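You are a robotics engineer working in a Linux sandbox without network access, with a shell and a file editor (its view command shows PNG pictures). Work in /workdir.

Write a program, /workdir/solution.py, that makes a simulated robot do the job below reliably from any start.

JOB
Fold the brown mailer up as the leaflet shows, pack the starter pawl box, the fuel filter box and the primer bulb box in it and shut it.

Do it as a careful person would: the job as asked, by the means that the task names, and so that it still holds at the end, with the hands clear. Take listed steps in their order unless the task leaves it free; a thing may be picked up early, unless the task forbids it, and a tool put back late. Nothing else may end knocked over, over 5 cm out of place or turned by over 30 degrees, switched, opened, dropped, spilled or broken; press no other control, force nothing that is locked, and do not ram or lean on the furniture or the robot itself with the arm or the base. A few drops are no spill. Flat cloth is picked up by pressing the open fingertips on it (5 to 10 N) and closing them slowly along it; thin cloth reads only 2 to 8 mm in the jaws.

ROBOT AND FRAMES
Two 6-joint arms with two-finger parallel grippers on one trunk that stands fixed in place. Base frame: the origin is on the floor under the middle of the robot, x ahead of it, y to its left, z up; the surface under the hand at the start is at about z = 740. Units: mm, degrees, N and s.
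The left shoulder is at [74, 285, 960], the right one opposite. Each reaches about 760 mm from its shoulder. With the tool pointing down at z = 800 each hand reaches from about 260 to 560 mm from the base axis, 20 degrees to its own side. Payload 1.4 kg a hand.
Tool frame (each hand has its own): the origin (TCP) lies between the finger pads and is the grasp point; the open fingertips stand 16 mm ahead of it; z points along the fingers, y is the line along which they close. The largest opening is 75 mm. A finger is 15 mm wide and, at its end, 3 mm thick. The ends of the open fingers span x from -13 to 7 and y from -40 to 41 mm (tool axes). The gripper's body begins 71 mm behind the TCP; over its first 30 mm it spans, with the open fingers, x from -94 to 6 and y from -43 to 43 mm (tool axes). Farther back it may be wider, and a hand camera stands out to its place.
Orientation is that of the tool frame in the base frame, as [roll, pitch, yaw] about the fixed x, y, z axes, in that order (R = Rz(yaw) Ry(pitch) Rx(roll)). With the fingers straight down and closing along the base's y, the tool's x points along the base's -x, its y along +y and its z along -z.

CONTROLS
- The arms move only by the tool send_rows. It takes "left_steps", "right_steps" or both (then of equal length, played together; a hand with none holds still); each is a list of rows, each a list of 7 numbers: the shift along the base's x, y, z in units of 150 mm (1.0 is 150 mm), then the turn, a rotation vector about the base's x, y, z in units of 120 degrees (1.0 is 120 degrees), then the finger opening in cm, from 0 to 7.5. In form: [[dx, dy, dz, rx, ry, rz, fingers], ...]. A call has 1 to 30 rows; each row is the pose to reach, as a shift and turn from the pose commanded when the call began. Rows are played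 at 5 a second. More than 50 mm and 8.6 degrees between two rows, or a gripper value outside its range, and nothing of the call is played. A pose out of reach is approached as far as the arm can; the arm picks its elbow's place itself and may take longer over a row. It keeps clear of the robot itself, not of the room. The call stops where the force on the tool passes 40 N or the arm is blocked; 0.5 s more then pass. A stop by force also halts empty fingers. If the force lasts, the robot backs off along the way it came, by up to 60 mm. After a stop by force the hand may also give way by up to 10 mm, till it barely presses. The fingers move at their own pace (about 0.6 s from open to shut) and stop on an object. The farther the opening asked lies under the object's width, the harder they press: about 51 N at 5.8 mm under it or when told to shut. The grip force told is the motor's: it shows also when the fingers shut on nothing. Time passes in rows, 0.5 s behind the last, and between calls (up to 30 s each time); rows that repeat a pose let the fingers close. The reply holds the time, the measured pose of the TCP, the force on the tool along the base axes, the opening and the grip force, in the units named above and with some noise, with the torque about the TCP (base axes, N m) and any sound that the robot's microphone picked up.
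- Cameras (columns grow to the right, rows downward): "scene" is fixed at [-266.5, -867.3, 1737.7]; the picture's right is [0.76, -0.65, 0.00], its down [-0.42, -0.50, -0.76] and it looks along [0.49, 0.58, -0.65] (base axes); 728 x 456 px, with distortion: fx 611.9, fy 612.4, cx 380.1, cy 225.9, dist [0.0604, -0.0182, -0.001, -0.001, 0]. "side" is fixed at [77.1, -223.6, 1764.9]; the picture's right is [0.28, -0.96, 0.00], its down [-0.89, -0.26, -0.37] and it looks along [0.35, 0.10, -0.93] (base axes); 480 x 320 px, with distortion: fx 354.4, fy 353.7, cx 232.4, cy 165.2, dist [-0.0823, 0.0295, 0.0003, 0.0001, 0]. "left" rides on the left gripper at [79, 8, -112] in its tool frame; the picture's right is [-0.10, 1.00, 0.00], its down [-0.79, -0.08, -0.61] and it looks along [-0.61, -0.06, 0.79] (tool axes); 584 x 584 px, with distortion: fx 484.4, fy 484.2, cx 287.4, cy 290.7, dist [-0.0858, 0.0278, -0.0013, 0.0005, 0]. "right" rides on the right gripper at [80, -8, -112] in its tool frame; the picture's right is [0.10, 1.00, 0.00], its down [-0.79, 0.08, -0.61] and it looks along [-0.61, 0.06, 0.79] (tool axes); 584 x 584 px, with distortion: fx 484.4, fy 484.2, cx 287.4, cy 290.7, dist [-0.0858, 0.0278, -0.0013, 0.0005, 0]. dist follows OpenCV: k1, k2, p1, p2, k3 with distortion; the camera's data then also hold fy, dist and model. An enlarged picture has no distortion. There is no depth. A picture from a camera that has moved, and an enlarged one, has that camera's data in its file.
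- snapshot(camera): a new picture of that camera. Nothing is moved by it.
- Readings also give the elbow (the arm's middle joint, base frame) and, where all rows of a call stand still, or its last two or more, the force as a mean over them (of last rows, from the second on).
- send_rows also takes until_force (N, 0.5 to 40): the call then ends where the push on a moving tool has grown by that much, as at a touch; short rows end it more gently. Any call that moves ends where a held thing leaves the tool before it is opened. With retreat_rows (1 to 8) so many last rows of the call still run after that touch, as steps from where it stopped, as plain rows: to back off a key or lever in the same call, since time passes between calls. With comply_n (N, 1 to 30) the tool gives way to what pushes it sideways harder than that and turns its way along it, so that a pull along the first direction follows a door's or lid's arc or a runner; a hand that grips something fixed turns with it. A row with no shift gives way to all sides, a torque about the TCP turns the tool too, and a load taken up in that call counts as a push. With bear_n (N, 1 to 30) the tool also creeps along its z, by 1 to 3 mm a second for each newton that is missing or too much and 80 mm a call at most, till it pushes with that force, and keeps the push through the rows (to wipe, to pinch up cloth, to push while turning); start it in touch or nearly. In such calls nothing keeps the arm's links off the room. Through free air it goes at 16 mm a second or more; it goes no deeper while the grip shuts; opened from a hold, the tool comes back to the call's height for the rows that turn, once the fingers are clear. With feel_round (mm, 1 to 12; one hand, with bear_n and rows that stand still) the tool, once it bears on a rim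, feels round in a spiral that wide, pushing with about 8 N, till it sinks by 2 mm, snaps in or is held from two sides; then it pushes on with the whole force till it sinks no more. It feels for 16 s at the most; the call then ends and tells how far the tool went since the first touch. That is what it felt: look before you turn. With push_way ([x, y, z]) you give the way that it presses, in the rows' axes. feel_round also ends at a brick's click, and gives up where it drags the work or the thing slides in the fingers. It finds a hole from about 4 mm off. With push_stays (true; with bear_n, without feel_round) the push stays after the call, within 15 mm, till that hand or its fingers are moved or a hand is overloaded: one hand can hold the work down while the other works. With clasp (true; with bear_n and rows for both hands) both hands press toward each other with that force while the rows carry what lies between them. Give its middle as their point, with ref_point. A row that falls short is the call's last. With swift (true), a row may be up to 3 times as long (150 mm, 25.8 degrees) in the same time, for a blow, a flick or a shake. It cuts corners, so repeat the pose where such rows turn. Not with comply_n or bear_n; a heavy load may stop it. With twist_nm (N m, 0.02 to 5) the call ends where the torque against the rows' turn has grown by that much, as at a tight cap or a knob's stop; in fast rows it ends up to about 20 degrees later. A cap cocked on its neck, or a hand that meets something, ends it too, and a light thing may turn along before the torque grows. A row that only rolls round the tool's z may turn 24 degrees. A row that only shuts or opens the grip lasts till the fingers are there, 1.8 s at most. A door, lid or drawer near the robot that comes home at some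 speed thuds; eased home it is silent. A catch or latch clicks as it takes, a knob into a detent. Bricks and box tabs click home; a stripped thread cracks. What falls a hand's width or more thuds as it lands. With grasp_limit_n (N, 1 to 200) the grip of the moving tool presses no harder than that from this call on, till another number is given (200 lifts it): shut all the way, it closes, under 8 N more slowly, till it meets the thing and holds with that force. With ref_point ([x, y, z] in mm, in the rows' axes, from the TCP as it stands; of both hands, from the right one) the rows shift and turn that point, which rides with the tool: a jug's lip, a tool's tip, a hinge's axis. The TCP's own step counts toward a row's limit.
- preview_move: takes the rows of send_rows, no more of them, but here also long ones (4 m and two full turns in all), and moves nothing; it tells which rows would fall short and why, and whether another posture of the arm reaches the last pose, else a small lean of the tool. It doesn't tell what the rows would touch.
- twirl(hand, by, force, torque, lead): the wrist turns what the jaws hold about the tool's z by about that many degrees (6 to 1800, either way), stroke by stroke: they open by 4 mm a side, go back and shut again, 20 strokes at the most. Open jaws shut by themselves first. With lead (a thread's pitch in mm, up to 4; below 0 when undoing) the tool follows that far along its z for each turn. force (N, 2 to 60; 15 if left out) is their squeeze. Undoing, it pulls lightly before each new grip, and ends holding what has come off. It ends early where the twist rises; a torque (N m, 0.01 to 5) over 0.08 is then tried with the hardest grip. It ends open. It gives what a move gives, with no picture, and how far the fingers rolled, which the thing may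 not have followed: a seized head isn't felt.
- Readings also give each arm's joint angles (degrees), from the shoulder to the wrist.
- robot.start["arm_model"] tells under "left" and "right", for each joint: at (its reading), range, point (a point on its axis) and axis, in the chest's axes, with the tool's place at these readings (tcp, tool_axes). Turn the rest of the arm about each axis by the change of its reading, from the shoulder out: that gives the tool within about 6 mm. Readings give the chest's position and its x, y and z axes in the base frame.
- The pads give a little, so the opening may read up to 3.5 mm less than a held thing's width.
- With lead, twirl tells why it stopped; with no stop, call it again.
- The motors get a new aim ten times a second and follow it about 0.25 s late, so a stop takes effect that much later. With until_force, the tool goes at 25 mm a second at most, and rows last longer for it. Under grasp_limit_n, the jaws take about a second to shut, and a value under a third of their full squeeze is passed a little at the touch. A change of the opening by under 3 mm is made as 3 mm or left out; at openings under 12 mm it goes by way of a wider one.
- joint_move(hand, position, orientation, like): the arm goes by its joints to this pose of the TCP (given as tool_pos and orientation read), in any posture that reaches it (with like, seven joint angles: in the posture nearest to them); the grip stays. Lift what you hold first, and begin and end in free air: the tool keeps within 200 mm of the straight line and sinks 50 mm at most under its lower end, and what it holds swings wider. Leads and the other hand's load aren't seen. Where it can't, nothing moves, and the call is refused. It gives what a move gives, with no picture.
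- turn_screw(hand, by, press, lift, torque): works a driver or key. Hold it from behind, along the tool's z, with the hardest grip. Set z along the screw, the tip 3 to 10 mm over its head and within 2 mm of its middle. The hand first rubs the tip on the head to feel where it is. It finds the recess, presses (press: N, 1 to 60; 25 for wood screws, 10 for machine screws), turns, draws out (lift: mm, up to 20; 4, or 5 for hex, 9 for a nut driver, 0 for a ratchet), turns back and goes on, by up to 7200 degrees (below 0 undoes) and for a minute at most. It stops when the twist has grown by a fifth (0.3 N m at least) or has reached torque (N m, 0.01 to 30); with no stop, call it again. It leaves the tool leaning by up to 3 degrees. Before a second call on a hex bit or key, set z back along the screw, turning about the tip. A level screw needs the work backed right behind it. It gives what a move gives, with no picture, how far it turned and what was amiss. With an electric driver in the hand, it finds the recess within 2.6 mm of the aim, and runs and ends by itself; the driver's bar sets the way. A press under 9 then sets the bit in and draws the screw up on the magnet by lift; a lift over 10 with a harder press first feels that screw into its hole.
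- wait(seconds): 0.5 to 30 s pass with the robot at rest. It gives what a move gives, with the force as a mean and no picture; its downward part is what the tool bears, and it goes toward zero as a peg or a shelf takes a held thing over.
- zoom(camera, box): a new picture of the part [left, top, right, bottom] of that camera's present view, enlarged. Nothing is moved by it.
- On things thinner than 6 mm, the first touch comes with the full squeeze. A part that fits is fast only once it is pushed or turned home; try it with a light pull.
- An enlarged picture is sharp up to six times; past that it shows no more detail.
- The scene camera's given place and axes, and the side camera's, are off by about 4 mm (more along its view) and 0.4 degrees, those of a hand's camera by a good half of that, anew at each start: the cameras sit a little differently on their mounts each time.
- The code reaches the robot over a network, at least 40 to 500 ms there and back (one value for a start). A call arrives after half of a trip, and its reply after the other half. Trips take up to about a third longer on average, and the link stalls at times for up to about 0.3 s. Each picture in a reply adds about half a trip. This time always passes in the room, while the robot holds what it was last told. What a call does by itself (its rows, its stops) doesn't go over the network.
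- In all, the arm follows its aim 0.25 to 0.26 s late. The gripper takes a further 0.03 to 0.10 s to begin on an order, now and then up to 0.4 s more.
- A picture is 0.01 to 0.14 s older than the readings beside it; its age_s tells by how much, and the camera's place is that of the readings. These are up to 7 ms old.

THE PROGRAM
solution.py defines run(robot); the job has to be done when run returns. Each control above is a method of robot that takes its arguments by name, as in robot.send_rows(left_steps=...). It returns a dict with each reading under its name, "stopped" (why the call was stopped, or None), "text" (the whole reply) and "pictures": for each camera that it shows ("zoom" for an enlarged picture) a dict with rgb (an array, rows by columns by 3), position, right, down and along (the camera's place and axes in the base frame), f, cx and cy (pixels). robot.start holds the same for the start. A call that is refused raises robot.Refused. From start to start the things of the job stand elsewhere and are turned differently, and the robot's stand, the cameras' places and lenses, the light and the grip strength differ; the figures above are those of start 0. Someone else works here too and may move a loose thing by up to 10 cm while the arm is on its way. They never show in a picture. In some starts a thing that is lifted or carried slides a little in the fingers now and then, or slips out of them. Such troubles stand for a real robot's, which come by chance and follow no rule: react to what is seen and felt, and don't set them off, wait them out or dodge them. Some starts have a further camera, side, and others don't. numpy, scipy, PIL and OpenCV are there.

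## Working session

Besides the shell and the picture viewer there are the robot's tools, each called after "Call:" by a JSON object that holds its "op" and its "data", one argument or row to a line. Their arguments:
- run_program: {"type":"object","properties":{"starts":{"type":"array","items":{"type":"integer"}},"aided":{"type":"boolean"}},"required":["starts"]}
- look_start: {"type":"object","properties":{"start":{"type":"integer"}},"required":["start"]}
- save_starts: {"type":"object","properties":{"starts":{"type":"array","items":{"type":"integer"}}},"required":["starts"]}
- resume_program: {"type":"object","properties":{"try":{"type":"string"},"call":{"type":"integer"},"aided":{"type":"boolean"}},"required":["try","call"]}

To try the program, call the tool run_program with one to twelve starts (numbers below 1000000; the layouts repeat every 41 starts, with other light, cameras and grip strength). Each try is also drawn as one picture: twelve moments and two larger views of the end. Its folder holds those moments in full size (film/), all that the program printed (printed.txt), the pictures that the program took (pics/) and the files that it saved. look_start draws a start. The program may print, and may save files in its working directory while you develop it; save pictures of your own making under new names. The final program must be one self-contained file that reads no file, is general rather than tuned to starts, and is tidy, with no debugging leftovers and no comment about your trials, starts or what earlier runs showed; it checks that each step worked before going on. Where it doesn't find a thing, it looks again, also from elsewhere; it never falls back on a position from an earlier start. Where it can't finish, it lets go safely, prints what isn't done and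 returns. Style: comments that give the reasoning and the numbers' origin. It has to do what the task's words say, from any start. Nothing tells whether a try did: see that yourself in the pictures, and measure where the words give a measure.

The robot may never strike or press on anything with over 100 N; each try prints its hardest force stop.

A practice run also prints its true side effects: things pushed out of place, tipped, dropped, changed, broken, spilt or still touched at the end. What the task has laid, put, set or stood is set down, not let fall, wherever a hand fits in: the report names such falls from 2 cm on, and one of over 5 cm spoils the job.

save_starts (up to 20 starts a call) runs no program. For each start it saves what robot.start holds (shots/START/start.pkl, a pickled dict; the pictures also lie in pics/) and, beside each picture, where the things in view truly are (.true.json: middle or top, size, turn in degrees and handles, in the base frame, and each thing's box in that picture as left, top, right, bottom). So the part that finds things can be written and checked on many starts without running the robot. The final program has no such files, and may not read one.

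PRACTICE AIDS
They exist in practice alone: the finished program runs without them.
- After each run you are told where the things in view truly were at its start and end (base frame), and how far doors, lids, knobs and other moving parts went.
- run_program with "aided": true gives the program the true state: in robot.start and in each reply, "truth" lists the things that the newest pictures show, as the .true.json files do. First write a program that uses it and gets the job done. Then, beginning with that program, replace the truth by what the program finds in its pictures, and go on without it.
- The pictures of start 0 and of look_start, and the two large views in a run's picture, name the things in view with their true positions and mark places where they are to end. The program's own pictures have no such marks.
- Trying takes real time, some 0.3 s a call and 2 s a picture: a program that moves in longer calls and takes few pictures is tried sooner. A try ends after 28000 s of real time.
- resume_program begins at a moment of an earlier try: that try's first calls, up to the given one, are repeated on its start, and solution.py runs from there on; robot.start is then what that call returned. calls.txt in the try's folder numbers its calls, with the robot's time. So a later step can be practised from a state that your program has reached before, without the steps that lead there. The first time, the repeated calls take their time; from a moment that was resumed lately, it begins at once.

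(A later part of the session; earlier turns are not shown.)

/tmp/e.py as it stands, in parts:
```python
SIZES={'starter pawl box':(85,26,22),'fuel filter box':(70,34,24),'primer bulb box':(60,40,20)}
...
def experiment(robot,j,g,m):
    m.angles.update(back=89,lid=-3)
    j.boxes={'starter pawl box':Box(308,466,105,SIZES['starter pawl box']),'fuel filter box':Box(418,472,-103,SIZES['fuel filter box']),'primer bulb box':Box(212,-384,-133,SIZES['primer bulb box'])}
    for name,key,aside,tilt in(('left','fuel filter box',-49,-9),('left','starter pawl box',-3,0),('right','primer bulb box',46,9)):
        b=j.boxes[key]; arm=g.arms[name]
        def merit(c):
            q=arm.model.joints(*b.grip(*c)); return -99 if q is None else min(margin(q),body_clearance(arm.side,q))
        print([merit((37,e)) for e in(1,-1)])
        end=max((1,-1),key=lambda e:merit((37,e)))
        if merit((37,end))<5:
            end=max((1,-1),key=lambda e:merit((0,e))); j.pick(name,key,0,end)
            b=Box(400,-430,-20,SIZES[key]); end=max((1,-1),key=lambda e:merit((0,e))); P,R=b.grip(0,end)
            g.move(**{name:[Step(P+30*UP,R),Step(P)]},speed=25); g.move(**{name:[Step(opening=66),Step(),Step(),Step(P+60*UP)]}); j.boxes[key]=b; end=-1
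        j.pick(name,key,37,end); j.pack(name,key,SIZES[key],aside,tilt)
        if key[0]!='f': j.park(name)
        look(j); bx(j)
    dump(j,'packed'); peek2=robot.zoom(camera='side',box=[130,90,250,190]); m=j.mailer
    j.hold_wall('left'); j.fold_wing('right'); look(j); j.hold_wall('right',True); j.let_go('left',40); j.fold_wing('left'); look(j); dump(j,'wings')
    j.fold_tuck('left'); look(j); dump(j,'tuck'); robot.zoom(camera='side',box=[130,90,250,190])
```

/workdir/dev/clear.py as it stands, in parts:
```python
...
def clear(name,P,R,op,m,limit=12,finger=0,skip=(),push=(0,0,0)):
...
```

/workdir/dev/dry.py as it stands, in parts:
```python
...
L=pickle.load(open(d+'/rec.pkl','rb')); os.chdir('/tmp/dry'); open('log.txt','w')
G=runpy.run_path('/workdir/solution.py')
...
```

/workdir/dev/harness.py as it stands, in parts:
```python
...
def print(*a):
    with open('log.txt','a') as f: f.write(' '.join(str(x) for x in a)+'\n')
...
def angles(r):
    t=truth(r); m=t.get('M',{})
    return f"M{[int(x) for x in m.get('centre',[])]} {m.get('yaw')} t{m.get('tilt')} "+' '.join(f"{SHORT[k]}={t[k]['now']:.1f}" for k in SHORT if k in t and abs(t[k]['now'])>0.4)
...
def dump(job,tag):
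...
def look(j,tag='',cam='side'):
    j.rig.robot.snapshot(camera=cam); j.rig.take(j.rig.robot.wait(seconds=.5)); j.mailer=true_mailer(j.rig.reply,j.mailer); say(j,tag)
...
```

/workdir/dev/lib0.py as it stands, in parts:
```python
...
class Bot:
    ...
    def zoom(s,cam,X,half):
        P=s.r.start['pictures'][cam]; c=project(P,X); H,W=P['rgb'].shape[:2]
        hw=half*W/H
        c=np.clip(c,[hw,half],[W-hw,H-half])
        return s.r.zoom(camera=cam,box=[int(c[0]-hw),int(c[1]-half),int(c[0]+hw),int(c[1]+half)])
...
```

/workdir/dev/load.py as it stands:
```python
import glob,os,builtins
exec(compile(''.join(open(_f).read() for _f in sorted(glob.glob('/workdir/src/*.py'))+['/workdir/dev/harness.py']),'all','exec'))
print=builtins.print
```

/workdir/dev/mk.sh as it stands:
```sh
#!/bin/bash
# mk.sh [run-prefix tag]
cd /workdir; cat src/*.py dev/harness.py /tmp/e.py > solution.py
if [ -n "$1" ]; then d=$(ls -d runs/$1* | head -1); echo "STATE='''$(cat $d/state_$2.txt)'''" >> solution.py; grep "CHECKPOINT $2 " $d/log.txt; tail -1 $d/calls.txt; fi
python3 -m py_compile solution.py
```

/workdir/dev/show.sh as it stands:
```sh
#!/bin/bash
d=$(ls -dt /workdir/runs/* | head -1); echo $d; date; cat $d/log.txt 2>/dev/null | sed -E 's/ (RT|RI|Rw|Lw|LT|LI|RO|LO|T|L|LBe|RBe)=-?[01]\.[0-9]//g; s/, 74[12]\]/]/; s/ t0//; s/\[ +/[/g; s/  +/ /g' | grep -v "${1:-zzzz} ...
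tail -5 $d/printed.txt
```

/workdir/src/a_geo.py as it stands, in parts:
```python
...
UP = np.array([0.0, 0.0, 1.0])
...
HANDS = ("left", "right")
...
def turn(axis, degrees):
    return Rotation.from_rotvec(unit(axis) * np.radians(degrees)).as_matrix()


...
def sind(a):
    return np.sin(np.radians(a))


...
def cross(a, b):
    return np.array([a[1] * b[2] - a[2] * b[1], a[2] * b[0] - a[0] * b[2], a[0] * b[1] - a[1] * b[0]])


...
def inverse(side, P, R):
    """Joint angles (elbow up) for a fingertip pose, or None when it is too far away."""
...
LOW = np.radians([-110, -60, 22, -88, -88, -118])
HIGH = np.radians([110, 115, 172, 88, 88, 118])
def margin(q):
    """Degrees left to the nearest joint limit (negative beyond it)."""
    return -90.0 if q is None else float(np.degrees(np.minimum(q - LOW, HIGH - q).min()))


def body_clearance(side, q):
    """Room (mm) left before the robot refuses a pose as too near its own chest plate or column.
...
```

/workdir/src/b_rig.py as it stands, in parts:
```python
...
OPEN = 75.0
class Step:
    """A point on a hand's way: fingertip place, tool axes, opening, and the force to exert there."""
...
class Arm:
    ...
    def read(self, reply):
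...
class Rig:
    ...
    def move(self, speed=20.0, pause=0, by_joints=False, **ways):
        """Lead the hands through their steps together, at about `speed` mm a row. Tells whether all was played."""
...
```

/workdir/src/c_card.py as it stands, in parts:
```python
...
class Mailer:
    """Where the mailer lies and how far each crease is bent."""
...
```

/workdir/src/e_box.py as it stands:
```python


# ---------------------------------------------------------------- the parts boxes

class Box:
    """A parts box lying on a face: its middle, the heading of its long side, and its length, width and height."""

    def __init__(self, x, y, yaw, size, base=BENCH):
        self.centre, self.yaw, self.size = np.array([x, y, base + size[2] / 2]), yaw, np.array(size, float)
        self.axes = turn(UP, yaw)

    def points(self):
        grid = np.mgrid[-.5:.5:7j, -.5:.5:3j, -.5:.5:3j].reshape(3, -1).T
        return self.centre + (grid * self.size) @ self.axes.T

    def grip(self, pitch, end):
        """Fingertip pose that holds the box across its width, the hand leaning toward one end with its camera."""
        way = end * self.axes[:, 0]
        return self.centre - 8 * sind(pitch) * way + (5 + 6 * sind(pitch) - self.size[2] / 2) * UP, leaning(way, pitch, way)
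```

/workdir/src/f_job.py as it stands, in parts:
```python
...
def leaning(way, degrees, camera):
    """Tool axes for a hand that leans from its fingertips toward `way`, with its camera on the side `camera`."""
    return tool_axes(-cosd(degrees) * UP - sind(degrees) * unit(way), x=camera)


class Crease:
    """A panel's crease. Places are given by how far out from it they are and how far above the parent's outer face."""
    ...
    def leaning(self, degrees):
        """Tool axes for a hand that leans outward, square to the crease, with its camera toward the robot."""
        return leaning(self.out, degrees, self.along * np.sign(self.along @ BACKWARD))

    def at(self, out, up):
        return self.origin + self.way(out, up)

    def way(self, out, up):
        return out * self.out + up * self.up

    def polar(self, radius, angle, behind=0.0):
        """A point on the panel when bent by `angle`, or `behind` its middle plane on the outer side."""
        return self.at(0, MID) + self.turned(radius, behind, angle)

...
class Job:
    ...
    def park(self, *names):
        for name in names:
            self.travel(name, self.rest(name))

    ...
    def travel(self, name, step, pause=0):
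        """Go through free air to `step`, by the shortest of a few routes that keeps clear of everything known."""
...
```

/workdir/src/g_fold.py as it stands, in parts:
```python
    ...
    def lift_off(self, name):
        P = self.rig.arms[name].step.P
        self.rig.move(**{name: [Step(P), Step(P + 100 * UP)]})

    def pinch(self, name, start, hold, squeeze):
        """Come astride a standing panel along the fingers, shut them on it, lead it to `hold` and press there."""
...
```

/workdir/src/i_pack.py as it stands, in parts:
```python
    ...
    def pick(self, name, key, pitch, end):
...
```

```bash
cd /workdir && python3 - <<'E'
s=open('/tmp/e.py').read()
s=s.replace("end=max((1,-1),key=lambda e:merit((0,e))); j.pick(name,key,0,end)","c=max(((p,e) for p in(0,-10,-20) for e in(1,-1)),key=merit); print(c,merit(c)); j.pick(name,key,*c)")
s=s.replace("b=Box(400,-430,-20,SIZES[key]); end=max((1,-1),key=lambda e:merit((0,e))); P,R=b.grip(0,end)","b=Box(400,-430,-20,SIZES[key]); P,R=b.grip(c[0],-1)")
open('/tmp/e.py','w').write(s)
s=open('src/e_box.py').read()
s=s.replace("(5 + 6 * sind(pitch) -","(5 + 6 * abs(sind(pitch)) -")
open('src/e_box.py','w').write(s)
E
dev/mk.sh 069 tray; python3 dev/dry.py 069 | grep -v "M\[\|starte"
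```

```text
CHECKPOINT tray clock 636.1 calls 15
325 636.6 s zoom
[51.26997589193933, -25.243736746472212]
travel left 0.0 1 [124.4  42.7]
[-10.067930477328046, 36.83430047003984]
travel left 0.0 2 [29.2 42. ]
travel left 0.0 2 [ 29.6 124.4]
[np.float64(-39.06790766841209), -11.880096062512884]
(-20, 1) 7.624619599462918
travel right 0.0 1 [122.4  11.2]
NEAR BODY right 3.51417875373145
NEAR BODY right 4.329446341824941
NEAR BODY right 4.329446341824941
travel right 0.0 1 [48.1 44.1]
travel right 0.0 2 [ 29.2 122.4]
CHECKPOINT packed clock 752.2999999999995 calls 74
travel left 0.0 1 [124.4  26.1]
travel right 0.0 1 [122.4  11.5]
travel right -1.8 2 [-5.  22.9]
travel left -2.7 3 [35.2 16.6]
CHECKPOINT wings clock 813.9000000000001 calls 114
travel left 0.0 1 [-5.7 37.2]
travel left -1.1 2 [21.6 12. ]
CHECKPOINT tuck clock 847.1000000000003 calls 136

calls 137 time 211
```

Call:
{"op": "resume_program", "data": {
  "try": "069_start2",
  "call": 325,
  "aided": true
}}

```text
start 2: the program ran to its end; ended at 870 s after 123 calls; force stops 0; side effects: order front is still touched; picture: runs/070_start2/film.png
truly, at the start (base frame, mm): brown mailer middle [376.0, -56.0, 741.0], turned 164.0 degrees; starter pawl box middle [261.0, 216.0, 751.0], turned 105.0 degrees; brown mailer inside top [375.0, -60.0, 743.0], turned 164.0 degrees; fuel filter box middle [390.0, 234.0, 752.0], turned -103.0 degrees; primer bulb box middle [212.0, -384.0, 750.0], turned -133.0 degrees; brown mailer right front ear middle [285.0, 60.0, 741.0], turned to -0.0 degrees (shut 90.0, open 0.0); brown mailer back wall middle [352.0, -141.0, 741.0], turned to -0.0 degrees (shut 90.0, open 0.0); brown mailer lid middle [328.0, -224.0, 741.0], turned to -0.0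 degrees (shut 90.0, open 0.0); brown mailer right back ear middle [237.0, -106.0, 741.0], turned to 0.0 degrees (shut 90.0, open 0.0); brown mailer right lid wing middle [222.0, -194.0, 741.0], turned to 0.0 degrees (shut 90.0, open 0.0); brown mailer front wall middle [400.0, 28.0, 741.0], turned to 0.0 degrees (shut 90.0, open 0.0); brown mailer right outer wall middle [251.0, -20.0, 741.0], turned to -0.0 degrees (shut 90.0, open 0.0); brown mailer tuck flap middle [305.0, -303.0, 741.0], turned to -0.0 degrees (shut 90.0, open 0.0); brown mailer right wall top middle [217.0, -11.0, 741.0], turned to 0.0 degrees (shut 90.0, open 0.0); brown mailer right inner wall middle [185.0, -1.0, 741.0], turned to 0.0 degrees (shut 90.0, open 0.0); brown mailer left lid wing middle [434.0, -255.0, 741.0], turned to 0.0 degrees (shut 90.0, open 0.0)
truly, at the end (base frame, mm): brown mailer middle [391.0, -5.0, 742.0], turned -100.0 degrees; starter pawl box middle [392.0, 1.0, 754.0], turned -11.0 degrees; brown mailer inside top [395.0, -6.0, 743.0], turned -100.0 degrees; fuel filter box middle [402.0, 46.0, 755.0], turned 169.0 degrees; primer bulb box middle [391.0, -57.0, 753.0], turned 170.0 degrees; brown mailer right wall top middle [374.0, -99.0, 805.0], turned to 86.4 degrees (shut 90.0, open 0.0); brown mailer right inner wall middle [375.0, -95.0, 774.0], turned to 92.9 degrees (shut 90.0, open 0.0); brown mailer right outer wall middle [374.0, -102.0, 773.0], turned to 89.6 degrees (shut 90.0, open 0.0); brown mailer front wall middle [335.0, 5.0, 773.0], turned to 89.1 degrees (shut 90.0, open 0.0); brown mailer left lid wing middle [444.0, 80.0, 861.0], turned to 75.2 degrees (shut 90.0, open 0.0); brown mailer tuck flap middle [459.0, -17.0, 941.0], turned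 to -10.5 degrees (shut 90.0, open 0.0); brown mailer lid middle [450.0, -15.0, 859.0], turned to -1.6 degrees (shut 90.0, open 0.0); brown mailer back wall middle [447.0, -15.0, 773.0], turned to 89.0 degrees (shut 90.0, open 0.0); brown mailer right lid wing middle [428.0, -123.0, 860.0], turned to 7.4 degrees (shut 90.0, open 0.0); brown mailer left wall top middle [407.0, 89.0, 804.0], turned to 93.7 degrees (shut 90.0, open 0.0); brown mailer left front ear middle [376.0, 94.0, 772.0], turned to 89.5 degrees (shut 90.0, open 0.0)
truly, parts that move: brown mailer right front ear turns from 90 (shut) to 0 (open) degrees: -0 at the start, -0 to -0 on the way, -0 at the end; brown mailer back wall turns from 90 (shut) to 0 (open) degrees: -0 at the start, -0 to 91.2 on the way, 89 at the end; brown mailer lid turns from 90 (shut) to 0 (open) degrees: -0 at the start, -8.3 to 12.2 on the way, -1.6 at the end; brown mailer right back ear turns from 90 (shut) to 0 (open) degrees: 0 at the start, 0 to 0 on the way, 0 at the end; brown mailer right lid wing turns from 90 (shut) to 0 (open) degrees: 0 at the start, 0 to 24 on the way, 7.4 at the end; brown mailer front wall turns from 90 (shut) to 0 (open) degrees: 0 at the start, 0 to 91.2 on the way, 89.1 at the end; brown mailer right outer wall turns from 90 (shut) to 0 (open) degrees: -0 at the start, -0 to 89.6 on the way, 89.6 at the end; brown mailer tuck flap turns from 90 (shut) to 0 (open) degrees: -0 at the start, -27.3 to -0 on the way, -10.5 at the end
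```

```bash
cd /workdir && dev/show.sh travel | sed -E 's/ (RO|RT|RI|LO|LT|LI|RFe|LFe|RBe|LBe)=[0-9.]+//g'
```

```text
/workdir/runs/070_start2
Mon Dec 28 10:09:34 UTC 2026
[51.26997589193933, -25.243736746472212]
gripped 33.3 l [-472.3 22. 7.9] miss [0.4 -1. -0.7] F[-0.1 0. -0.2] o33 M[396, 4] -90.0
above l [-42.4 0.1 91.7] miss [-2.7 -1.7 -2.6] F[-0.1 -0.8 1.3] o33 M[396, 4] -90.0 F=90.2 B=89.3 L=-3.0
in l [-44.7 9. 39. ] miss [-0.1 0.2 -0.3] F[0. -0.1 0.4] o33 M[396, 4] -90.0 F=90.2 B=89.3 L=-3.0
down l [-52.1 7.7 13.5] miss [-2.6 -4.1 -0.8] F[0.1 0.6 -1.5] o33 M[396, 4] -90.0 F=90.2 B=89.3 L=-3.0
open l [-51.1 9.4 12.9] miss [-1.6 -2.4 -1.4] F[0.1 0.3 -0.2] o42 M[396, 4] -90.0 F=90.2 B=89.3 L=-3.0
out l [-41. 0.9 111.7] miss [-1.3 -0.9 -2.7] F[-0. -0.6 1.2] o42 M[396, 4] -90.0 F=90.2 B=89.3 L=-3.0
 M[396, 4] -90.0 F=90.2 B=89.3 L=-3.0
{'starte': (array([-462., -88., 11.]), 105.0, 0), 'fuel f': (array([-53., 3., 15.]), 179.0, 0), 'primer': (array([388., -184., 10.]), -133.0, 0)}
[-10.067930477328046, 36.83430047003984]
gripped 25.2 l [-466.3 -93.1 5.9] miss [0.4 -3.8 -2.7] F[0. 0. 0.] o25 M[396, 4] -90.0
above l [-3.9 -0.1 90.2] miss [-1.5 -2. -1.5] F[-0.2 -0.2 0.8] o25 M[396, 4] -90.0 F=90.2 B=89.3 L=-3.0
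in l [-2.9 8.5 37.4] miss [-0.2 -0.3 0.8] F[0. 0. 0.] o25 M[396, 4] -90.0 F=90.2 B=89.3 L=-3.0
down l [-6.4 7.4 9.2] miss [-3.4 -4.4 -2.4] F[0.2 0.6 -1.5] o25 M[396, 4] -90.0 F=90.2 B=89.3 L=-3.0
open l [-6.1 7.8 9.3] miss [-3.1 -4.1 -2.4] F[0.2 0.4 -0.6] o34 M[396, 4] -90.0 F=90.2 B=89.3 L=-3.0
out l [-4.8 0.7 108.9] miss [-2.4 -1.2 -2.7] F[-0.1 -0.3 0.7] o34 M[396, 4] -90.0 F=90.2 B=89.3 L=-3.0
 M[396, 4] -90.0
{'starte': (array([-6., 1., 14.]), 0.0, 0), 'fuel f': (array([-53., 3., 15.]), 179.0, 0), 'primer': (array([388., -184., 10.]), -133.0, 0)}
[np.float64(-39.06790766841209), -11.880096062512884]
(-20, 1) 7.624619599462918
NEAR BODY right 3.51417875373145
NEAR BODY right 4.183925620122523
NEAR BODY right 4.190382981275029
gripped 39.2 r [389.4 -189.4 5.8] miss [-0.6 -3.5 -1.2] F[0. 0. 0.] o39 M[396, 4] -90.0 F=90.2
gripped 38.9 r [434.5 6.5 6.5] miss [-1.1 -2. -2.1] F[0. 0. 0.] o39 M[396, 4] -90.0
above r [38.7 -0.2 92.9] miss [1.6 -2. -1.9] F[-0. -0.2 0.4] o39 M[396, 4] -90.0 F=90.2 B=89.3 L=-3.0
in r [42.3 8. 39.6] miss [0.7 -0.8 -0.2] F[-0. -0.1 0.3] o39 M[396, 4] -90.0 F=90.2 B=89.3 L=-3.0
down r [48.8 8. 11.9] miss [2.5 -3.9 -2.8] F[-0.1 0.6 -1.6] o39 M[396, 4] -90.0 F=90.2 B=89.3 L=-3.0
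open r [47.4 9.4 11.9] miss [1.2 -2.4 -2.9] F[-0.1 0.3 -0.2] o48 M[396, 4] -90.0 F=90.2 B=89.3 L=-3.0
out r [38.5 1. 111.7] miss [1.5 -0.8 -3. ] F[-0. -0.6 1.5] o48 M[396, 4] -90.0 F=90.2 B=89.3 L=-3.0
 M[396, 4] -90.0
{'starte': (array([-6., 1., 14.]), 0.0, 0), 'fuel f': (array([-53., 3., 15.]), 179.0, 0), 'primer': (array([50., 10., 13.]), -180.0, 0)}
CHECKPOINT packed clock 755.7 calls 60
pinched l [-65.3 -61.3 30.9] miss [-0.3 -0.8 -1.1] F[0. 0. 0.] o2 M[390, 3] -90.0 F=90.1 B=89.4 L=-2.9
holding l [-65.1 -58.7 30.8] miss [-0.1 -2.2 -1.2] F[-0.6 -0.1 -8.2] o2 M[391, 3] -90.0 F=90.2 B=89.4 L=-2.9
start r [121.6 97.4 100.8] miss [0.6 -0.1 -3.7] F[-0.3 0.3 -0.1] o21 M[391, 3] -90.0 F=90.4 B=89.4
push -20 r [118.2 84.7 104.1] miss [0.2 0.3 -1.9] F[-0.5 0.7 -0.3] o21 M[391, 3] -90.0 F=90.4 B=89.4
push 5 r [120.5 61.9 102. ] miss [-0.6 -8.2 -4.9] F[0.1 -0.1 0.1] o21 M[391, 3] -90.0 F=90.5 B=90.7 Rw=7.2
push 30 r [118.7 52.5 103.7] miss [0.7 -6.1 -4.1] F[-2.9 -1.7 -0.7] o26 M[390, 2] -91.0 t1 F=91.2 B=91.2 Rw=16.0
push 55 r [111.3 53.6 106.9] miss [2.4 1.2 -1.7] F[-4.9 -1.3 -1.4] o36 M[389, 2] -91.0 t1 F=91.2 L=4.5 Rw=24.0
push 80 r [100.4 63.2 111.1] miss [4.5 14.9 2.1] F[-4.7 -1.3 -1.7] o42 M[390, 2] -91.0 t1 F=91.2 L=4.6 Rw=18.2
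push 105 r [87.6 67.2 113.9] miss [6.5 19.8 4.8] F[-5.2 -0.5 -1.9] o42 M[390, 4] -91.0 t1 F=91.2 L=5.0 Rw=20.0
push 130 r [74.1 67.4 115.7] miss [6.7 17.8 7. ] F[-4.6 0.4 -3. ] o36 M[390, 4] -91.0 F=91.1 L=5.6 Rw=18.9
push 150 r [63.7 67.5 113.6] miss [4.6 14.1 5.4] F[-2.8 0.3 -1.9] o26 M[390, 4] -91.0 F=91.0 L=5.1 Rw=17.6
crimped 0.0 r [56.4 66.2 108.4] miss [3.4 7.7 1.4] F[-1.7 0.1 -1.1] o0 M[390, 4] -91.0 F=90.8 B=91.2 L=4.7 Rw=17.2
opened r [64.8 66.1 113.6] miss [11.8 37.5 4.7] F[-4.6 -2.8 -2.3] o74 M[378, -1] -97.0 t1 F=91.2 B=91.2 L=12.2 T=-27.3 Rw=15.8
done r [121.4 42.6 135.5] miss [3.5 14.1 0.3] F[1.6 -3. 1.1] o74 M[377, -2] -97.0 F=91.2 B=91.2 L=8.1 Rw=19.7
 M[377, -1] -97.0 F=91.2 B=91.2 L=8.1 Rw=19.7
pinched r [54.7 -47.7 44.7] miss [-1.3 8.8 0.7] F[-1.3 -0.4 -1.9] o3 M[383, 3] -94.0 F=91.0 B=90.6 Rw=7.4
holding r [53.9 -46.3 45.7] miss [-2.1 10.2 1.7] F[0.1 -0.9 -7.8] o3 M[383, 3] -94.0 F=90.9 B=90.6 Rw=7.4
start l [-121.8 85.2 110.2] miss [-0.8 -0.1 -2.3] F[0.2 0. -0.1] o20 M[386, 0] -96.0 t1 F=89.5 B=90.6 Rw=7.4
push -20 l [-120.6 74.5 107.4] miss [-2.7 1.9 -1.3] F[1. 0. -0.5] o20 M[386, 0] -96.0 t1 F=89.5 Rw=7.4 Lw=5.8
push 5 l [-120.4 59.8 107.8] miss [0.7 1.5 1.4] F[-0.5 -1.6 0.4] o20 M[386, 0, 744] -96.0 t2 F=90.7 Rw=7.4 Lw=15.1
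push 30 l [-114. 44.1 105.3] miss [4. -3. 1.2] F[1.3 -2.5 -0.5] o26 M[385, 1, 745] -96.0 t3 F=91.2 Rw=7.4 Lw=41.3
push 55 l [-101.8 27.7 99.9] miss [7.2 -13.3 -2.3] F[1.2 -0. 0.1] o37 M[385, 1, 744] -96.0 t2 F=90.4 L=2.7 Lw=79.8
push 80 l [-93.2 31.6 100.2] miss [2.7 -5.4 -0.9] F[2.8 0.1 -0.9] o42 M[386, 0] -97.0 t1 F=89.2 Lw=84.3
push 105 l [-86.7 41.1 99.3] miss [-5.6 5. -1.7] F[4.9 0.4 -1.4] o42 M[390, -4] -99.0 F=89.0 Lw=87.8
push 130 l [-81.7 48.1 96.2] miss [-14.2 9.8 -5.7] F[6. 0.6 -1.5] o35 M[392, -6] -101.0 F=88.8 Lw=94.1
push 150 l [-67.5 43.6 96.3] miss [-8.4 1.6 -7. ] F[2.2 0.6 0.5] o25 M[392, -6] -101.0 F=88.8 L=-2.8 Lw=127.0
crimped 0.0 l [-57.6 44.8 101.3] miss [-4.6 -2. -4.9] F[1.4 0.9 -0.3] o0 M[392, -6] -101.0 F=88.9 L=-2.8 Lw=129.2
opened l [-57. 12.8 95. ] miss [-4. -4.4 -6.3] F[1.3 1.1 -0.2] o75 M[392, -6] -101.0 F=88.9 L=-2.8 Lw=136.0
done l [-119.7 16.7 127.8] miss [-1.8 -0.5 0.2] F[0. 0.1 -0. ] o75 M[392, -6] -101.0 F=89.0 B=89.0 Lw=75.3
 M[391, -6] -101.0 F=89.0 B=89.1 Lw=75.3
CHECKPOINT wings clock 829.5 calls 100
pinched l [-45.6 39.8 194.5] miss [-0.6 -1. -2.6] F[0. 0. -0.] o0 M[391, -5] -100.0 F=89.0 B=89.2 T=-10.5 Rw=7.4 Lw=75.3
turn 0 l [-50.8 36. 182.8] miss [-5.8 -4.8 -14.3] F[0.1 0. -0.3] o0 M[391, -5] -100.0 F=89.0 B=89.2 T=-10.5 Rw=7.4 Lw=75.3
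turn 15 l [-54.6 43.4 186.7] miss [-9.6 8.7 -8.8] F[0.5 0.5 -0.6] o0 M[391, -5] -100.0 F=89.0 B=89.2 T=-10.5 Rw=7.4 Lw=75.3
turn 30 l [-56.3 41.4 190.7] miss [-11.3 12.1 -1.7] F[1. 1.5 -1.1] o0 M[391, -5] -100.0 F=89.0 B=89.3 T=-10.5 Rw=7.4 Lw=75.3
turn 50 l [-55.2 26.7 175.1] miss [-10.2 3.1 -11.2] F[-0.4 -0.7 0.6] o0 M[391, -5] -100.0 F=89.0 B=89.3 T=-10.5 Rw=7.4 Lw=75.3
turn 75 l [-54.4 16.7 142.8] miss [-9.4 -3.2 -33.7] F[-0.1 -0.2 0.3] o0 M[391, -5] -100.0 F=89.0 T=-10.5 Lw=75.3
released l [-87.5 -8.5 216.2] miss [-0.1 0.2 2.2] F[-0.9 -1.4 0.9] o36 M[391, -5] -100.0 F=89.1 B=89.3 T=-10.5 Rw=7.4 Lw=75.3
push 25 l [-35. 36.1 209.4] miss [0. -0.6 -2.7] F[0.4 0.5 -0.8] o28 M[391, -5] -100.0 F=89.1 B=89.4 T=-10.5 Rw=7.4 Lw=75.3
push 45 l [-38.3 20.8 194.7] miss [-3.3 -10.1 -7.9] F[0. -0. 0.] o40 M[391, -5] -100.0 F=89.1 B=89.4 T=-10.5 Rw=7.4 Lw=75.3
push 65 l [-40.2 13.9 174.9] miss [-5.2 -13.3 -14.7] F[-0. -0. 0.2] o49 M[391, -5] -100.0 F=89.1 B=89.4 T=-10.5 Rw=7.4 Lw=75.3
push 85 l [-40.1 18. 159.8] miss [-5.1 -8.1 -14.9] F[0. 0. -0.] o53 M[391, -5] -100.0 F=89.1 B=89.4 L=-2.8 T=-10.5 Rw=7.4 Lw=75.3
push 105 l [-37.1 28.5 149.8] miss [-2.1 0.8 -9.7] F[0.2 0.5 -0.9] o53 M[391, -5] -100.0 F=89.1 B=89.2 L=-6.3 T=-10.5 Rw=7.4 Lw=75.2
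push 125 l [-36.7 40.7 143.9] miss [-1.7 9. -2.1] F[-0.1 0.5 -0.2] o44 M[391, -5] -100.0 F=89.1 B=88.7 L=-8.1 T=-10.5 Lw=75.2
push 145 l [-36.9 44.7 137.5] miss [-1.9 7. 1.7] F[-0.3 0.1 0.7] o34 M[391, -5] -100.0 F=89.1 B=88.4 L=-8.3 T=-10.5 Lw=75.2
crimped 0.0 l [-34.8 45.5 132.5] miss [0.2 -2.2 3. ] F[0. 0.1 -0.2] o0 M[391, -5] -100.0 F=89.1 B=88.1 L=-8.0 T=-10.5 Lw=75.2
opened l [-37. 15.3 124. ] miss [-2. -2.7 -1.7] F[0.6 0.7 -1. ] o74 M[391, -5] -100.0 F=89.1 L=-7.4 T=-10.5 Lw=75.2
done l [-64.7 16.6 186.1] miss [-0.1 -1.4 -3.1] F[-0.4 -0.3 1.4] o74 M[391, -5] -100.0 F=89.1 B=88.9 T=-10.5 Rw=7.4 Lw=75.2
 M[391, -5] -100.0 F=89.1 B=89.0 T=-10.5 Rw=7.4 Lw=75.2
CHECKPOINT tuck clock 869.4 calls 122
```

```bash
cd /workdir && cat > src/h_lid.py <<'E'

    # ------------------------------------------------------------ the lid

    def crimp(self, flaps, radius, path, gap):
        """Lead flaps round with one fingertip each while the other finger stays behind the lid, then squeeze to `gap`.

        `flaps` gives each hand's crease and tool axes; `path` lists the flap's angle and the force it takes there.
        """
        rig = self.rig
        for angle, force in path:
            rig.move(**{name: Step(crease.polar(radius, angle, 3), R, radius * sind(max(angle, 90)) + 10, crease.turned(0, -force, angle),
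                                   np.sign(R[:, 1] @ crease.up)) for name, (crease, R) in flaps.items()}, speed=14)
            self.note(f'push {angle}', *flaps)
        rig.move(**{name: Step(crease.at(-radius, gap / 2), opening=gap) for name, (crease, _) in flaps.items()}, grasp_limit_n=40, pause=4)
        self.note(f'crimped', *flaps)

    def fold_wings(self):
        """Both hands bend both wings at once, so that their pushes cancel and nothing has to hold the mailer.

        Pushed from behind, the lid would give way before a wing; so the first bend is made by turning a pinch.
        """
        rig, m = self.rig, self.mailer
        sides = {name: m.way(-rig.arms[name].side, 0) for name in HANDS}
        creases = {name: Crease(m, "wingR" if name == "right" else "wingL", 178) for name in HANDS}
        axes = {name: leaning(sides[name], 68, sides[name]) for name in HANDS}

        def pinched(angle, back=0.0, **options):
            turned = {name: turn(cross(c.out, c.up), angle) @ axes[name] for name, c in creases.items()}
            return {name: Step(c.polar(16, angle) - back * turned[name][:, 2], turned[name], **options) for name, c in creases.items()}

        for name, step in pinched(0, 60, opening=50).items():
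            self.travel(name, step)
        rig.move(**pinched(0))
        rig.move(**pinched(0, opening=0), grasp_limit_n=30, pause=3)
        self.note('pinched', *HANDS)
        for angle in (30, 60, 90, 45):
            rig.move(**pinched(angle), speed=20)
            self.note(f'turn {angle}', *HANDS)
        rig.move(**pinched(45, opening=30), pause=1)
        rig.move(**pinched(45, 55))
        self.note('released', *HANDS)
        flaps = {name: (Crease(m, "wingR" if name == "right" else "wingL", 170), axes[name]) for name in HANDS}
        rig.move(**{name: [Step(c.at(85, 5), R, 50, finger=np.sign(R[:, 1] @ c.up))] for name, (c, R) in flaps.items()})
        self.crimp(flaps, 44, ((15, 0), (45, 0), (70, 1.5), (95, 2.5), (120, 2.5), (140, 2)), 0)
        rig.move(**{name: [Step(c.at(-44, 20), opening=40), Step(c.at(-44, 35), opening=OPEN)] for name, (c, _) in flaps.items()}, pause=1)
        self.note('opened', *HANDS)
        rig.move(**{name: Step(c.at(-44, 35) - 100 * R[:, 2]) for name, (c, R) in flaps.items()})
        m.angles.update(wingR=92, wingL=92)
        self.note('done', *HANDS)

    def fold_tuck(self, name):
        rig, m, s = self.rig, self.mailer, -self.rig.arms[name].side
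        crease = Crease(m, "tuck", s * 25)

        def axes(angle):
            return turn(m.way(1, 0), angle + m.angles["lid"] + m.angles["back"] - 90) @ leaning(m.way(s, 0), 42, m.way(s, 0))

        self.travel(name, Step(crease.polar(24, 0) - 55 * axes(0)[:, 2], axes(0), 50))
        rig.move(**{name: Step(crease.polar(24, 0))})
        rig.move(**{name: Step(opening=0)}, grasp_limit_n=45, pause=3)
        self.note('pinched', name)
        for angle, back in ((0, 0), (15, 2), (30, 2.5), (50, 2), (75, 1.7)):
            rig.move(**{name: Step(crease.polar(24, angle), axes(angle), push=m.way(0, back, -6), moment=m.way(back * 110, 0))}, speed=18)
            self.note(f'turn {angle}', name)
        rig.move(**{name: [Step(crease.polar(24, 40), axes(40)), Step(opening=36), Step(), Step(crease.polar(24, 40) - 60 * axes(40)[:, 2])]})
        m.angles["tuck"] = 38
        self.note('released', name)
        rig.move(**{name: Step(crease.polar(75, 15, 3), axes(0), 54, finger=np.sign(axes(0)[:, 1] @ crease.up))})
        self.crimp({name: (crease, axes(0))}, 44, ((15, 0), (45, 1), (65, 3), (85, 4), (105, 4), (125, 3), (145, 1.5)), 0)

    def close_lid(self, name):
        rig, m, s = self.rig, self.mailer, -self.rig.arms[name].side
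        crease = Crease(m, "lid", s * 25)

        def axes(angle, aside=42):
            return turn(m.way(1, 0), angle) @ leaning(m.way(s, 0), aside, m.way(s, 0))

        for angle, moment in ((0, 0), (15, 280), (30, 350), (45, 300), (60, 250), (70, 230)):
            rig.move(**{name: Step(crease.polar(65, angle, -1.5), axes(angle), push=-5 * UP, moment=m.way(moment - 5 * 65 * sind(angle), 0))}, speed=18)
            self.note(f'lid {angle}', name)
        upper = -np.sign(axes(0)[:, 1] @ crease.up)
        for raised in (0, 15, 30, 50, 70):
            rig.move(**{name: Step(crease.polar(65, 70, 1.5), axes(70 - raised, 42 - .3 * raised), 12 + 52 * sind(raised), crease.turned(0, -3.5, 70), upper)}, speed=18)
            self.note(f'raise {raised}', name)
        for angle, force in ((80, 5), (90, 6), (90, 12), (90, 20)):
            rig.move(**{name: Step(crease.polar(65, angle, 1.5), opening=OPEN, push=-force * UP, finger=upper)}, speed=12)
            self.note(f'press {angle} {force}', name)
        self.lift_off(name)
        self.note('done', name)
E
cat > /tmp/e.py <<'E'
def experiment(robot,j,g,m):
    j.fold_wings(); look(j); j.park('left'); dump(j,'wings')
    j.fold_tuck('right'); dump(j,'tuck'); robot.zoom(camera='side',box=[130,90,250,190])
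    j.close_lid('right'); j.park('right'); look(j); robot.zoom(camera='side',box=[130,90,250,190])
E
sed -i "s/\$(tail -1 \$d\/calls.txt)//" dev/mk.sh; grep -n "755.7" runs/070_start2/calls.txt; dev/mk.sh 070 packed; python3 - <<'E'
import re
s=open('/workdir/dev/dry.py').read()
if 'clock0' not in s:
    s=s.replace("pics={}","clock0=None\nif 'STATE' in G:\n    tag=[f for f in glob.glob(d+'/state_*.txt') if open(f).read()==G['STATE']][0].split('state_')[1][:-4]\n    n=int([l for l in open(d+'/log.txt') if l.startswith('CHECKPOINT '+tag+' ')][0].split()[-1]); last=[r for _,k,r in L[:n+1] if 'left_tool_pos' in r][-1]\npics={}")
    open('/workdir/dev/dry.py','w').write(s)
E
python3 dev/dry.py 070
```

```text
385:385 755.7 s wait
CHECKPOINT packed clock 755.7 calls 60
448 869.8 s zoom
travel left 0.0 1 [124.4  38.1]
travel right 0.0 1 [122.4  38.8]
 M[396, 4, 742] -90.0 t0 RO=89.6 RT=86.5 RI=92.9 LO=89.6 LT=94.9 LI=85.4 LFe=89.5 LBe=89.5 Rw=1.0
travel left 0.0 1 [  2.9 124.4]
CHECKPOINT wings clock 801.3000000000002 calls 24
travel right 0.0 1 [ 3.3 34.5]
CHECKPOINT tuck clock 829.3000000000004 calls 42
.py", line 1232, in close_lid
    rig.move(**{name: Step(crease.polar(65, angle, -1.5), axes(angle), push=-5 * UP, moment=m.way(moment - 5 * 65 * sind(angle), 0))}, speed=18)
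    ~~~~~~~~^^^^^^^^^^^^^^^^^^^^^^^^^^^^^^^^^^^^^^^^^^^^^^^^^^^^^^^^^^^^^^^^^^^^^^^^^^^^^^^^^^^^^^^^^^^^^^^^^^^^^^^^^^^^^^^^^^^^^^^^^^^^^^^^^^^^
  File "/workdir/solution.py", line 311, in move
    q = self.solve(name, a.P + f * (b.P - a.P), R)
  File "/workdir/solution.py", line 333, in solve
    raise Trouble(f"the {name} hand cannot reach {np.round(P)}")
<run_path>.Trouble: the right hand cannot reach [392. -21. 826.]



calls 48 time 81
```

```bash
cd /workdir && cat > /tmp/c.py <<'E'
exec(open('/workdir/dev/clear.py').read())
A=dict(front=90,back=89,lid=-2,outerR=90,topR=90,innerR=90,outerL=90,topL=90,innerL=90,frontearR=90,frontearL=90,backearR=90,backearL=90,wingR=90,wingL=90,tuck=175)
for X,Y,yaw in ((396,4,-90),(430,4,-90),(400,-100,-90),(420,-60,-75)):
  m=Mailer(X,Y,yaw,A); s=1; print(X,Y,yaw)
  for aside in(15,30,42,55):
    c=Crease(m,'lid',s*25); out=[]
    for L in(0,55,62,70):
        R=turn(m.way(1,0),L)@leaning(m.way(s,0),aside,m.way(s,0)); q=inverse(-1,c.polar(65,L,-1.5),R)
        out.append('-' if q is None else f"m{margin(q):.0f}(J{np.minimum(q-LOW,HIGH-q).argmin()+1}) b{body_clearance(-1,q):.0f}")
    print('  ',aside,out)
E
python3 /tmp/c.py
```

```text
396 4 -90
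   15 ['m22(J4) b237', 'm38(J3) b91', 'm34(J3) b60', 'm25(J4) b17']
   30 ['m38(J4) b236', 'm27(J3) b82', 'm24(J3) b47', 'm7(J4) b7']
   42 ['m50(J4) b234', 'm22(J3) b72', 'm15(J4) b39', 'm-4(J4) b3']
   55 ['m38(J5) b231', 'm19(J4) b65', 'm5(J4) b36', 'm-11(J4) b6']
430 4 -90
   15 ['m12(J4) b270', 'm43(J3) b111', 'm39(J3) b74', 'm26(J4) b33']
   30 ['m31(J4) b268', 'm33(J3) b98', 'm29(J4) b64', 'm11(J4) b26']
   42 ['m44(J4) b266', 'm28(J3) b91', 'm19(J4) b59', 'm2(J4) b26']
   55 ['m38(J5) b264', 'm25(J4) b88', 'm11(J4) b61', 'm-4(J4) b33']
400 -100 -90
   15 ['m27(J4) b241', 'm19(J3) b88', 'm14(J3) b51', 'm3(J4) b8']
   30 ['m36(J4) b240', 'm12(J3) b77', 'm8(J3) b40', 'm-13(J4) b-1']
   42 ['m41(J4) b238', 'm10(J3) b70', 'm6(J4) b35', 'm-19(J4) b-4']
   55 ['m34(J5) b235', 'm12(J3) b68', 'm3(J4) b36', 'm-19(J4) b2']
420 -60 -75
   15 ['m15(J4) b268', 'm24(J3) b101', 'm19(J3) b63', 'm4(J4) b21']
   30 ['m20(J4) b271', 'm22(J3) b103', 'm17(J3) b66', 'm-1(J4) b26']
   42 ['m21(J4) b272', 'm23(J3) b109', 'm19(J3) b75', 'm0(J4) b39']
   55 ['m21(J4) b273', 'm26(J6) b125', 'm24(J3) b93', 'm7(J4) b62']
```

```bash
cd /workdir && python3 - <<'E'
s=open('src/h_lid.py').read()
s=s.replace("(45, 300), (60, 250), (70, 230)):","(45, 300), (60, 250)):")
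s=s.replace('''        for raised in (0, 15, 30, 50, 70):
            rig.move(**{name: Step(crease.polar(65, 70, 1.5), axes(70 - raised, 42 - .3 * raised), 12 + 52 * sind(raised), crease.turned(0, -3.5, 70), upper)}, speed=18)
''','''        for angle, raised in ((60, 0), (68, 15), (72, 30), (74, 50), (74, 70)):
            rig.move(**{name: Step(crease.polar(65, angle, 1.5), axes(angle - raised, 42 - .3 * raised), 12 + 50 * sind(raised), crease.turned(0, -3.5, angle), upper)}, speed=18)
''')
open('src/h_lid.py','w').write(s)
E
dev/mk.sh 070 packed;python3 dev/dry.py 070
```

```text
CHECKPOINT packed clock 755.7 calls 60
448 869.8 s zoom
travel left 0.0 1 [124.4  38.1]
travel right 0.0 1 [122.4  38.8]
 M[396, 4, 742] -90.0 t0 RO=89.6 RT=86.5 RI=92.9 LO=89.6 LT=94.9 LI=85.4 LFe=89.5 LBe=89.5 Rw=1.0
travel left 0.0 1 [  2.9 124.4]
CHECKPOINT wings clock 801.3000000000002 calls 24
travel right 0.0 1 [ 3.3 34.5]
CHECKPOINT tuck clock 829.3000000000004 calls 42
travel right 0.0 2 [ 17.5 122.4]
 M[396, 4, 742] -90.0 t0 RO=89.6 RT=86.5 RI=92.9 LO=89.6 LT=94.9 LI=85.4 LFe=89.5 LBe=89.5 Rw=1.0

calls 62 time 103
```

Call:
{"op": "resume_program", "data": {
  "try": "070_start2",
  "call": 385,
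  "aided": true
}}

```text
start 2: the program ran to its end; ended at 847 s after 48 calls; force stops 0; side effects: order lid is still touched; order flap is still touched; order right dust is still touched; picture: runs/071_start2/film.png
truly, at the start (base frame, mm): brown mailer middle [376.0, -56.0, 741.0], turned 164.0 degrees; starter pawl box middle [261.0, 216.0, 751.0], turned 105.0 degrees; brown mailer inside top [375.0, -60.0, 743.0], turned 164.0 degrees; fuel filter box middle [390.0, 234.0, 752.0], turned -103.0 degrees; primer bulb box middle [212.0, -384.0, 750.0], turned -133.0 degrees; brown mailer right front ear middle [285.0, 60.0, 741.0], turned to -0.0 degrees (shut 90.0, open 0.0); brown mailer back wall middle [352.0, -141.0, 741.0], turned to -0.0 degrees (shut 90.0, open 0.0); brown mailer lid middle [328.0, -224.0, 741.0], turned to -0.0 degrees (shut 90.0, open 0.0); brown mailer right back ear middle [237.0, -106.0, 741.0], turned to 0.0 degrees (shut 90.0, open 0.0); brown mailer right lid wing middle [222.0, -194.0, 741.0], turned to 0.0 degrees (shut 90.0, open 0.0); brown mailer front wall middle [400.0, 28.0, 741.0], turned to 0.0 degrees (shut 90.0, open 0.0); brown mailer right outer wall middle [251.0, -20.0, 741.0], turned to -0.0 degrees (shut 90.0, open 0.0); brown mailer tuck flap middle [305.0, -303.0, 741.0], turned to -0.0 degrees (shut 90.0, open 0.0); brown mailer right wall top middle [217.0, -11.0, 741.0], turned to 0.0 degrees (shut 90.0, open 0.0); brown mailer right inner wall middle [185.0, -1.0, 741.0], turned to 0.0 degrees (shut 90.0, open 0.0); brown mailer left lid wing middle [434.0, -255.0, 741.0], turned to 0.0 degrees (shut 90.0, open 0.0)
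truly, at the end (base frame, mm): brown mailer middle [287.0, 30.0, 742.0], turned -104.0 degrees; starter pawl box middle [292.0, 33.0, 754.0], turned -14.0 degrees; brown mailer inside top [291.0, 29.0, 743.0], turned -104.0 degrees; fuel filter box middle [302.0, 80.0, 755.0], turned 167.0 degrees; primer bulb box middle [289.0, -23.0, 753.0], turned 167.0 degrees; brown mailer lid middle [316.0, 23.0, 853.0], turned to 26.7 degrees (shut 90.0, open 0.0); brown mailer right lid wing middle [279.0, -77.0, 847.0], turned to 37.2 degrees (shut 90.0, open 0.0); brown mailer tuck flap middle [264.0, 35.0, 897.0], turned to 70.9 degrees (shut 90.0, open 0.0); brown mailer right wall top middle [265.0, -63.0, 804.0], turned to 95.7 degrees (shut 90.0, open 0.0); brown mailer back wall middle [342.0, 17.0, 773.0], turned to 91.3 degrees (shut 90.0, open 0.0); brown mailer right inner wall middle [266.0, -60.0, 773.0], turned to 84.3 degrees (shut 90.0, open 0.0); brown mailer right outer wall middle [264.0, -66.0, 773.0], turned to 89.5 degrees (shut 90.0, open 0.0); brown mailer left lid wing middle [328.0, 128.0, 847.0], turned to 37.2 degrees (shut 90.0, open 0.0); brown mailer front wall middle [233.0, 43.0, 773.0], turned to 90.2 degrees (shut 90.0, open 0.0); brown mailer left wall top middle [310.0, 122.0, 804.0], turned to 95.3 degrees (shut 90.0, open 0.0); brown mailer left inner wall middle [309.0, 119.0, 773.0], turned to 85.0 degrees (shut 90.0, open 0.0)
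truly, parts that move: brown mailer right front ear turns from 90 (shut) to 0 (open) degrees: -0 at the start, -0 to -0 on the way, -0 at the end; brown mailer back wall turns from 90 (shut) to 0 (open) degrees: -0 at the start, -0 to 91.3 on the way, 91.3 at the end; brown mailer lid turns from 90 (shut) to 0 (open) degrees: -0 at the start, -3 to 26.7 on the way, 26.7 at the end; brown mailer right back ear turns from 90 (shut) to 0 (open) degrees: 0 at the start, 0 to 0 on the way, 0 at the end; brown mailer right lid wing turns from 90 (shut) to 0 (open) degrees: 0 at the start, 0 to 91.2 on the way, 37.2 at the end; brown mailer front wall turns from 90 (shut) to 0 (open) degrees: 0 at the start, 0 to 90.2 on the way, 90.2 at the end; brown mailer right outer wall turns from 90 (shut) to 0 (open) degrees: -0 at the start, -0 to 89.6 on the way, 89.5 at the end; brown mailer tuck flap turns from 90 (shut) to 0 (open) degrees: -0 at the start, -1 to 72.9 on the way, 70.9 at the end
```

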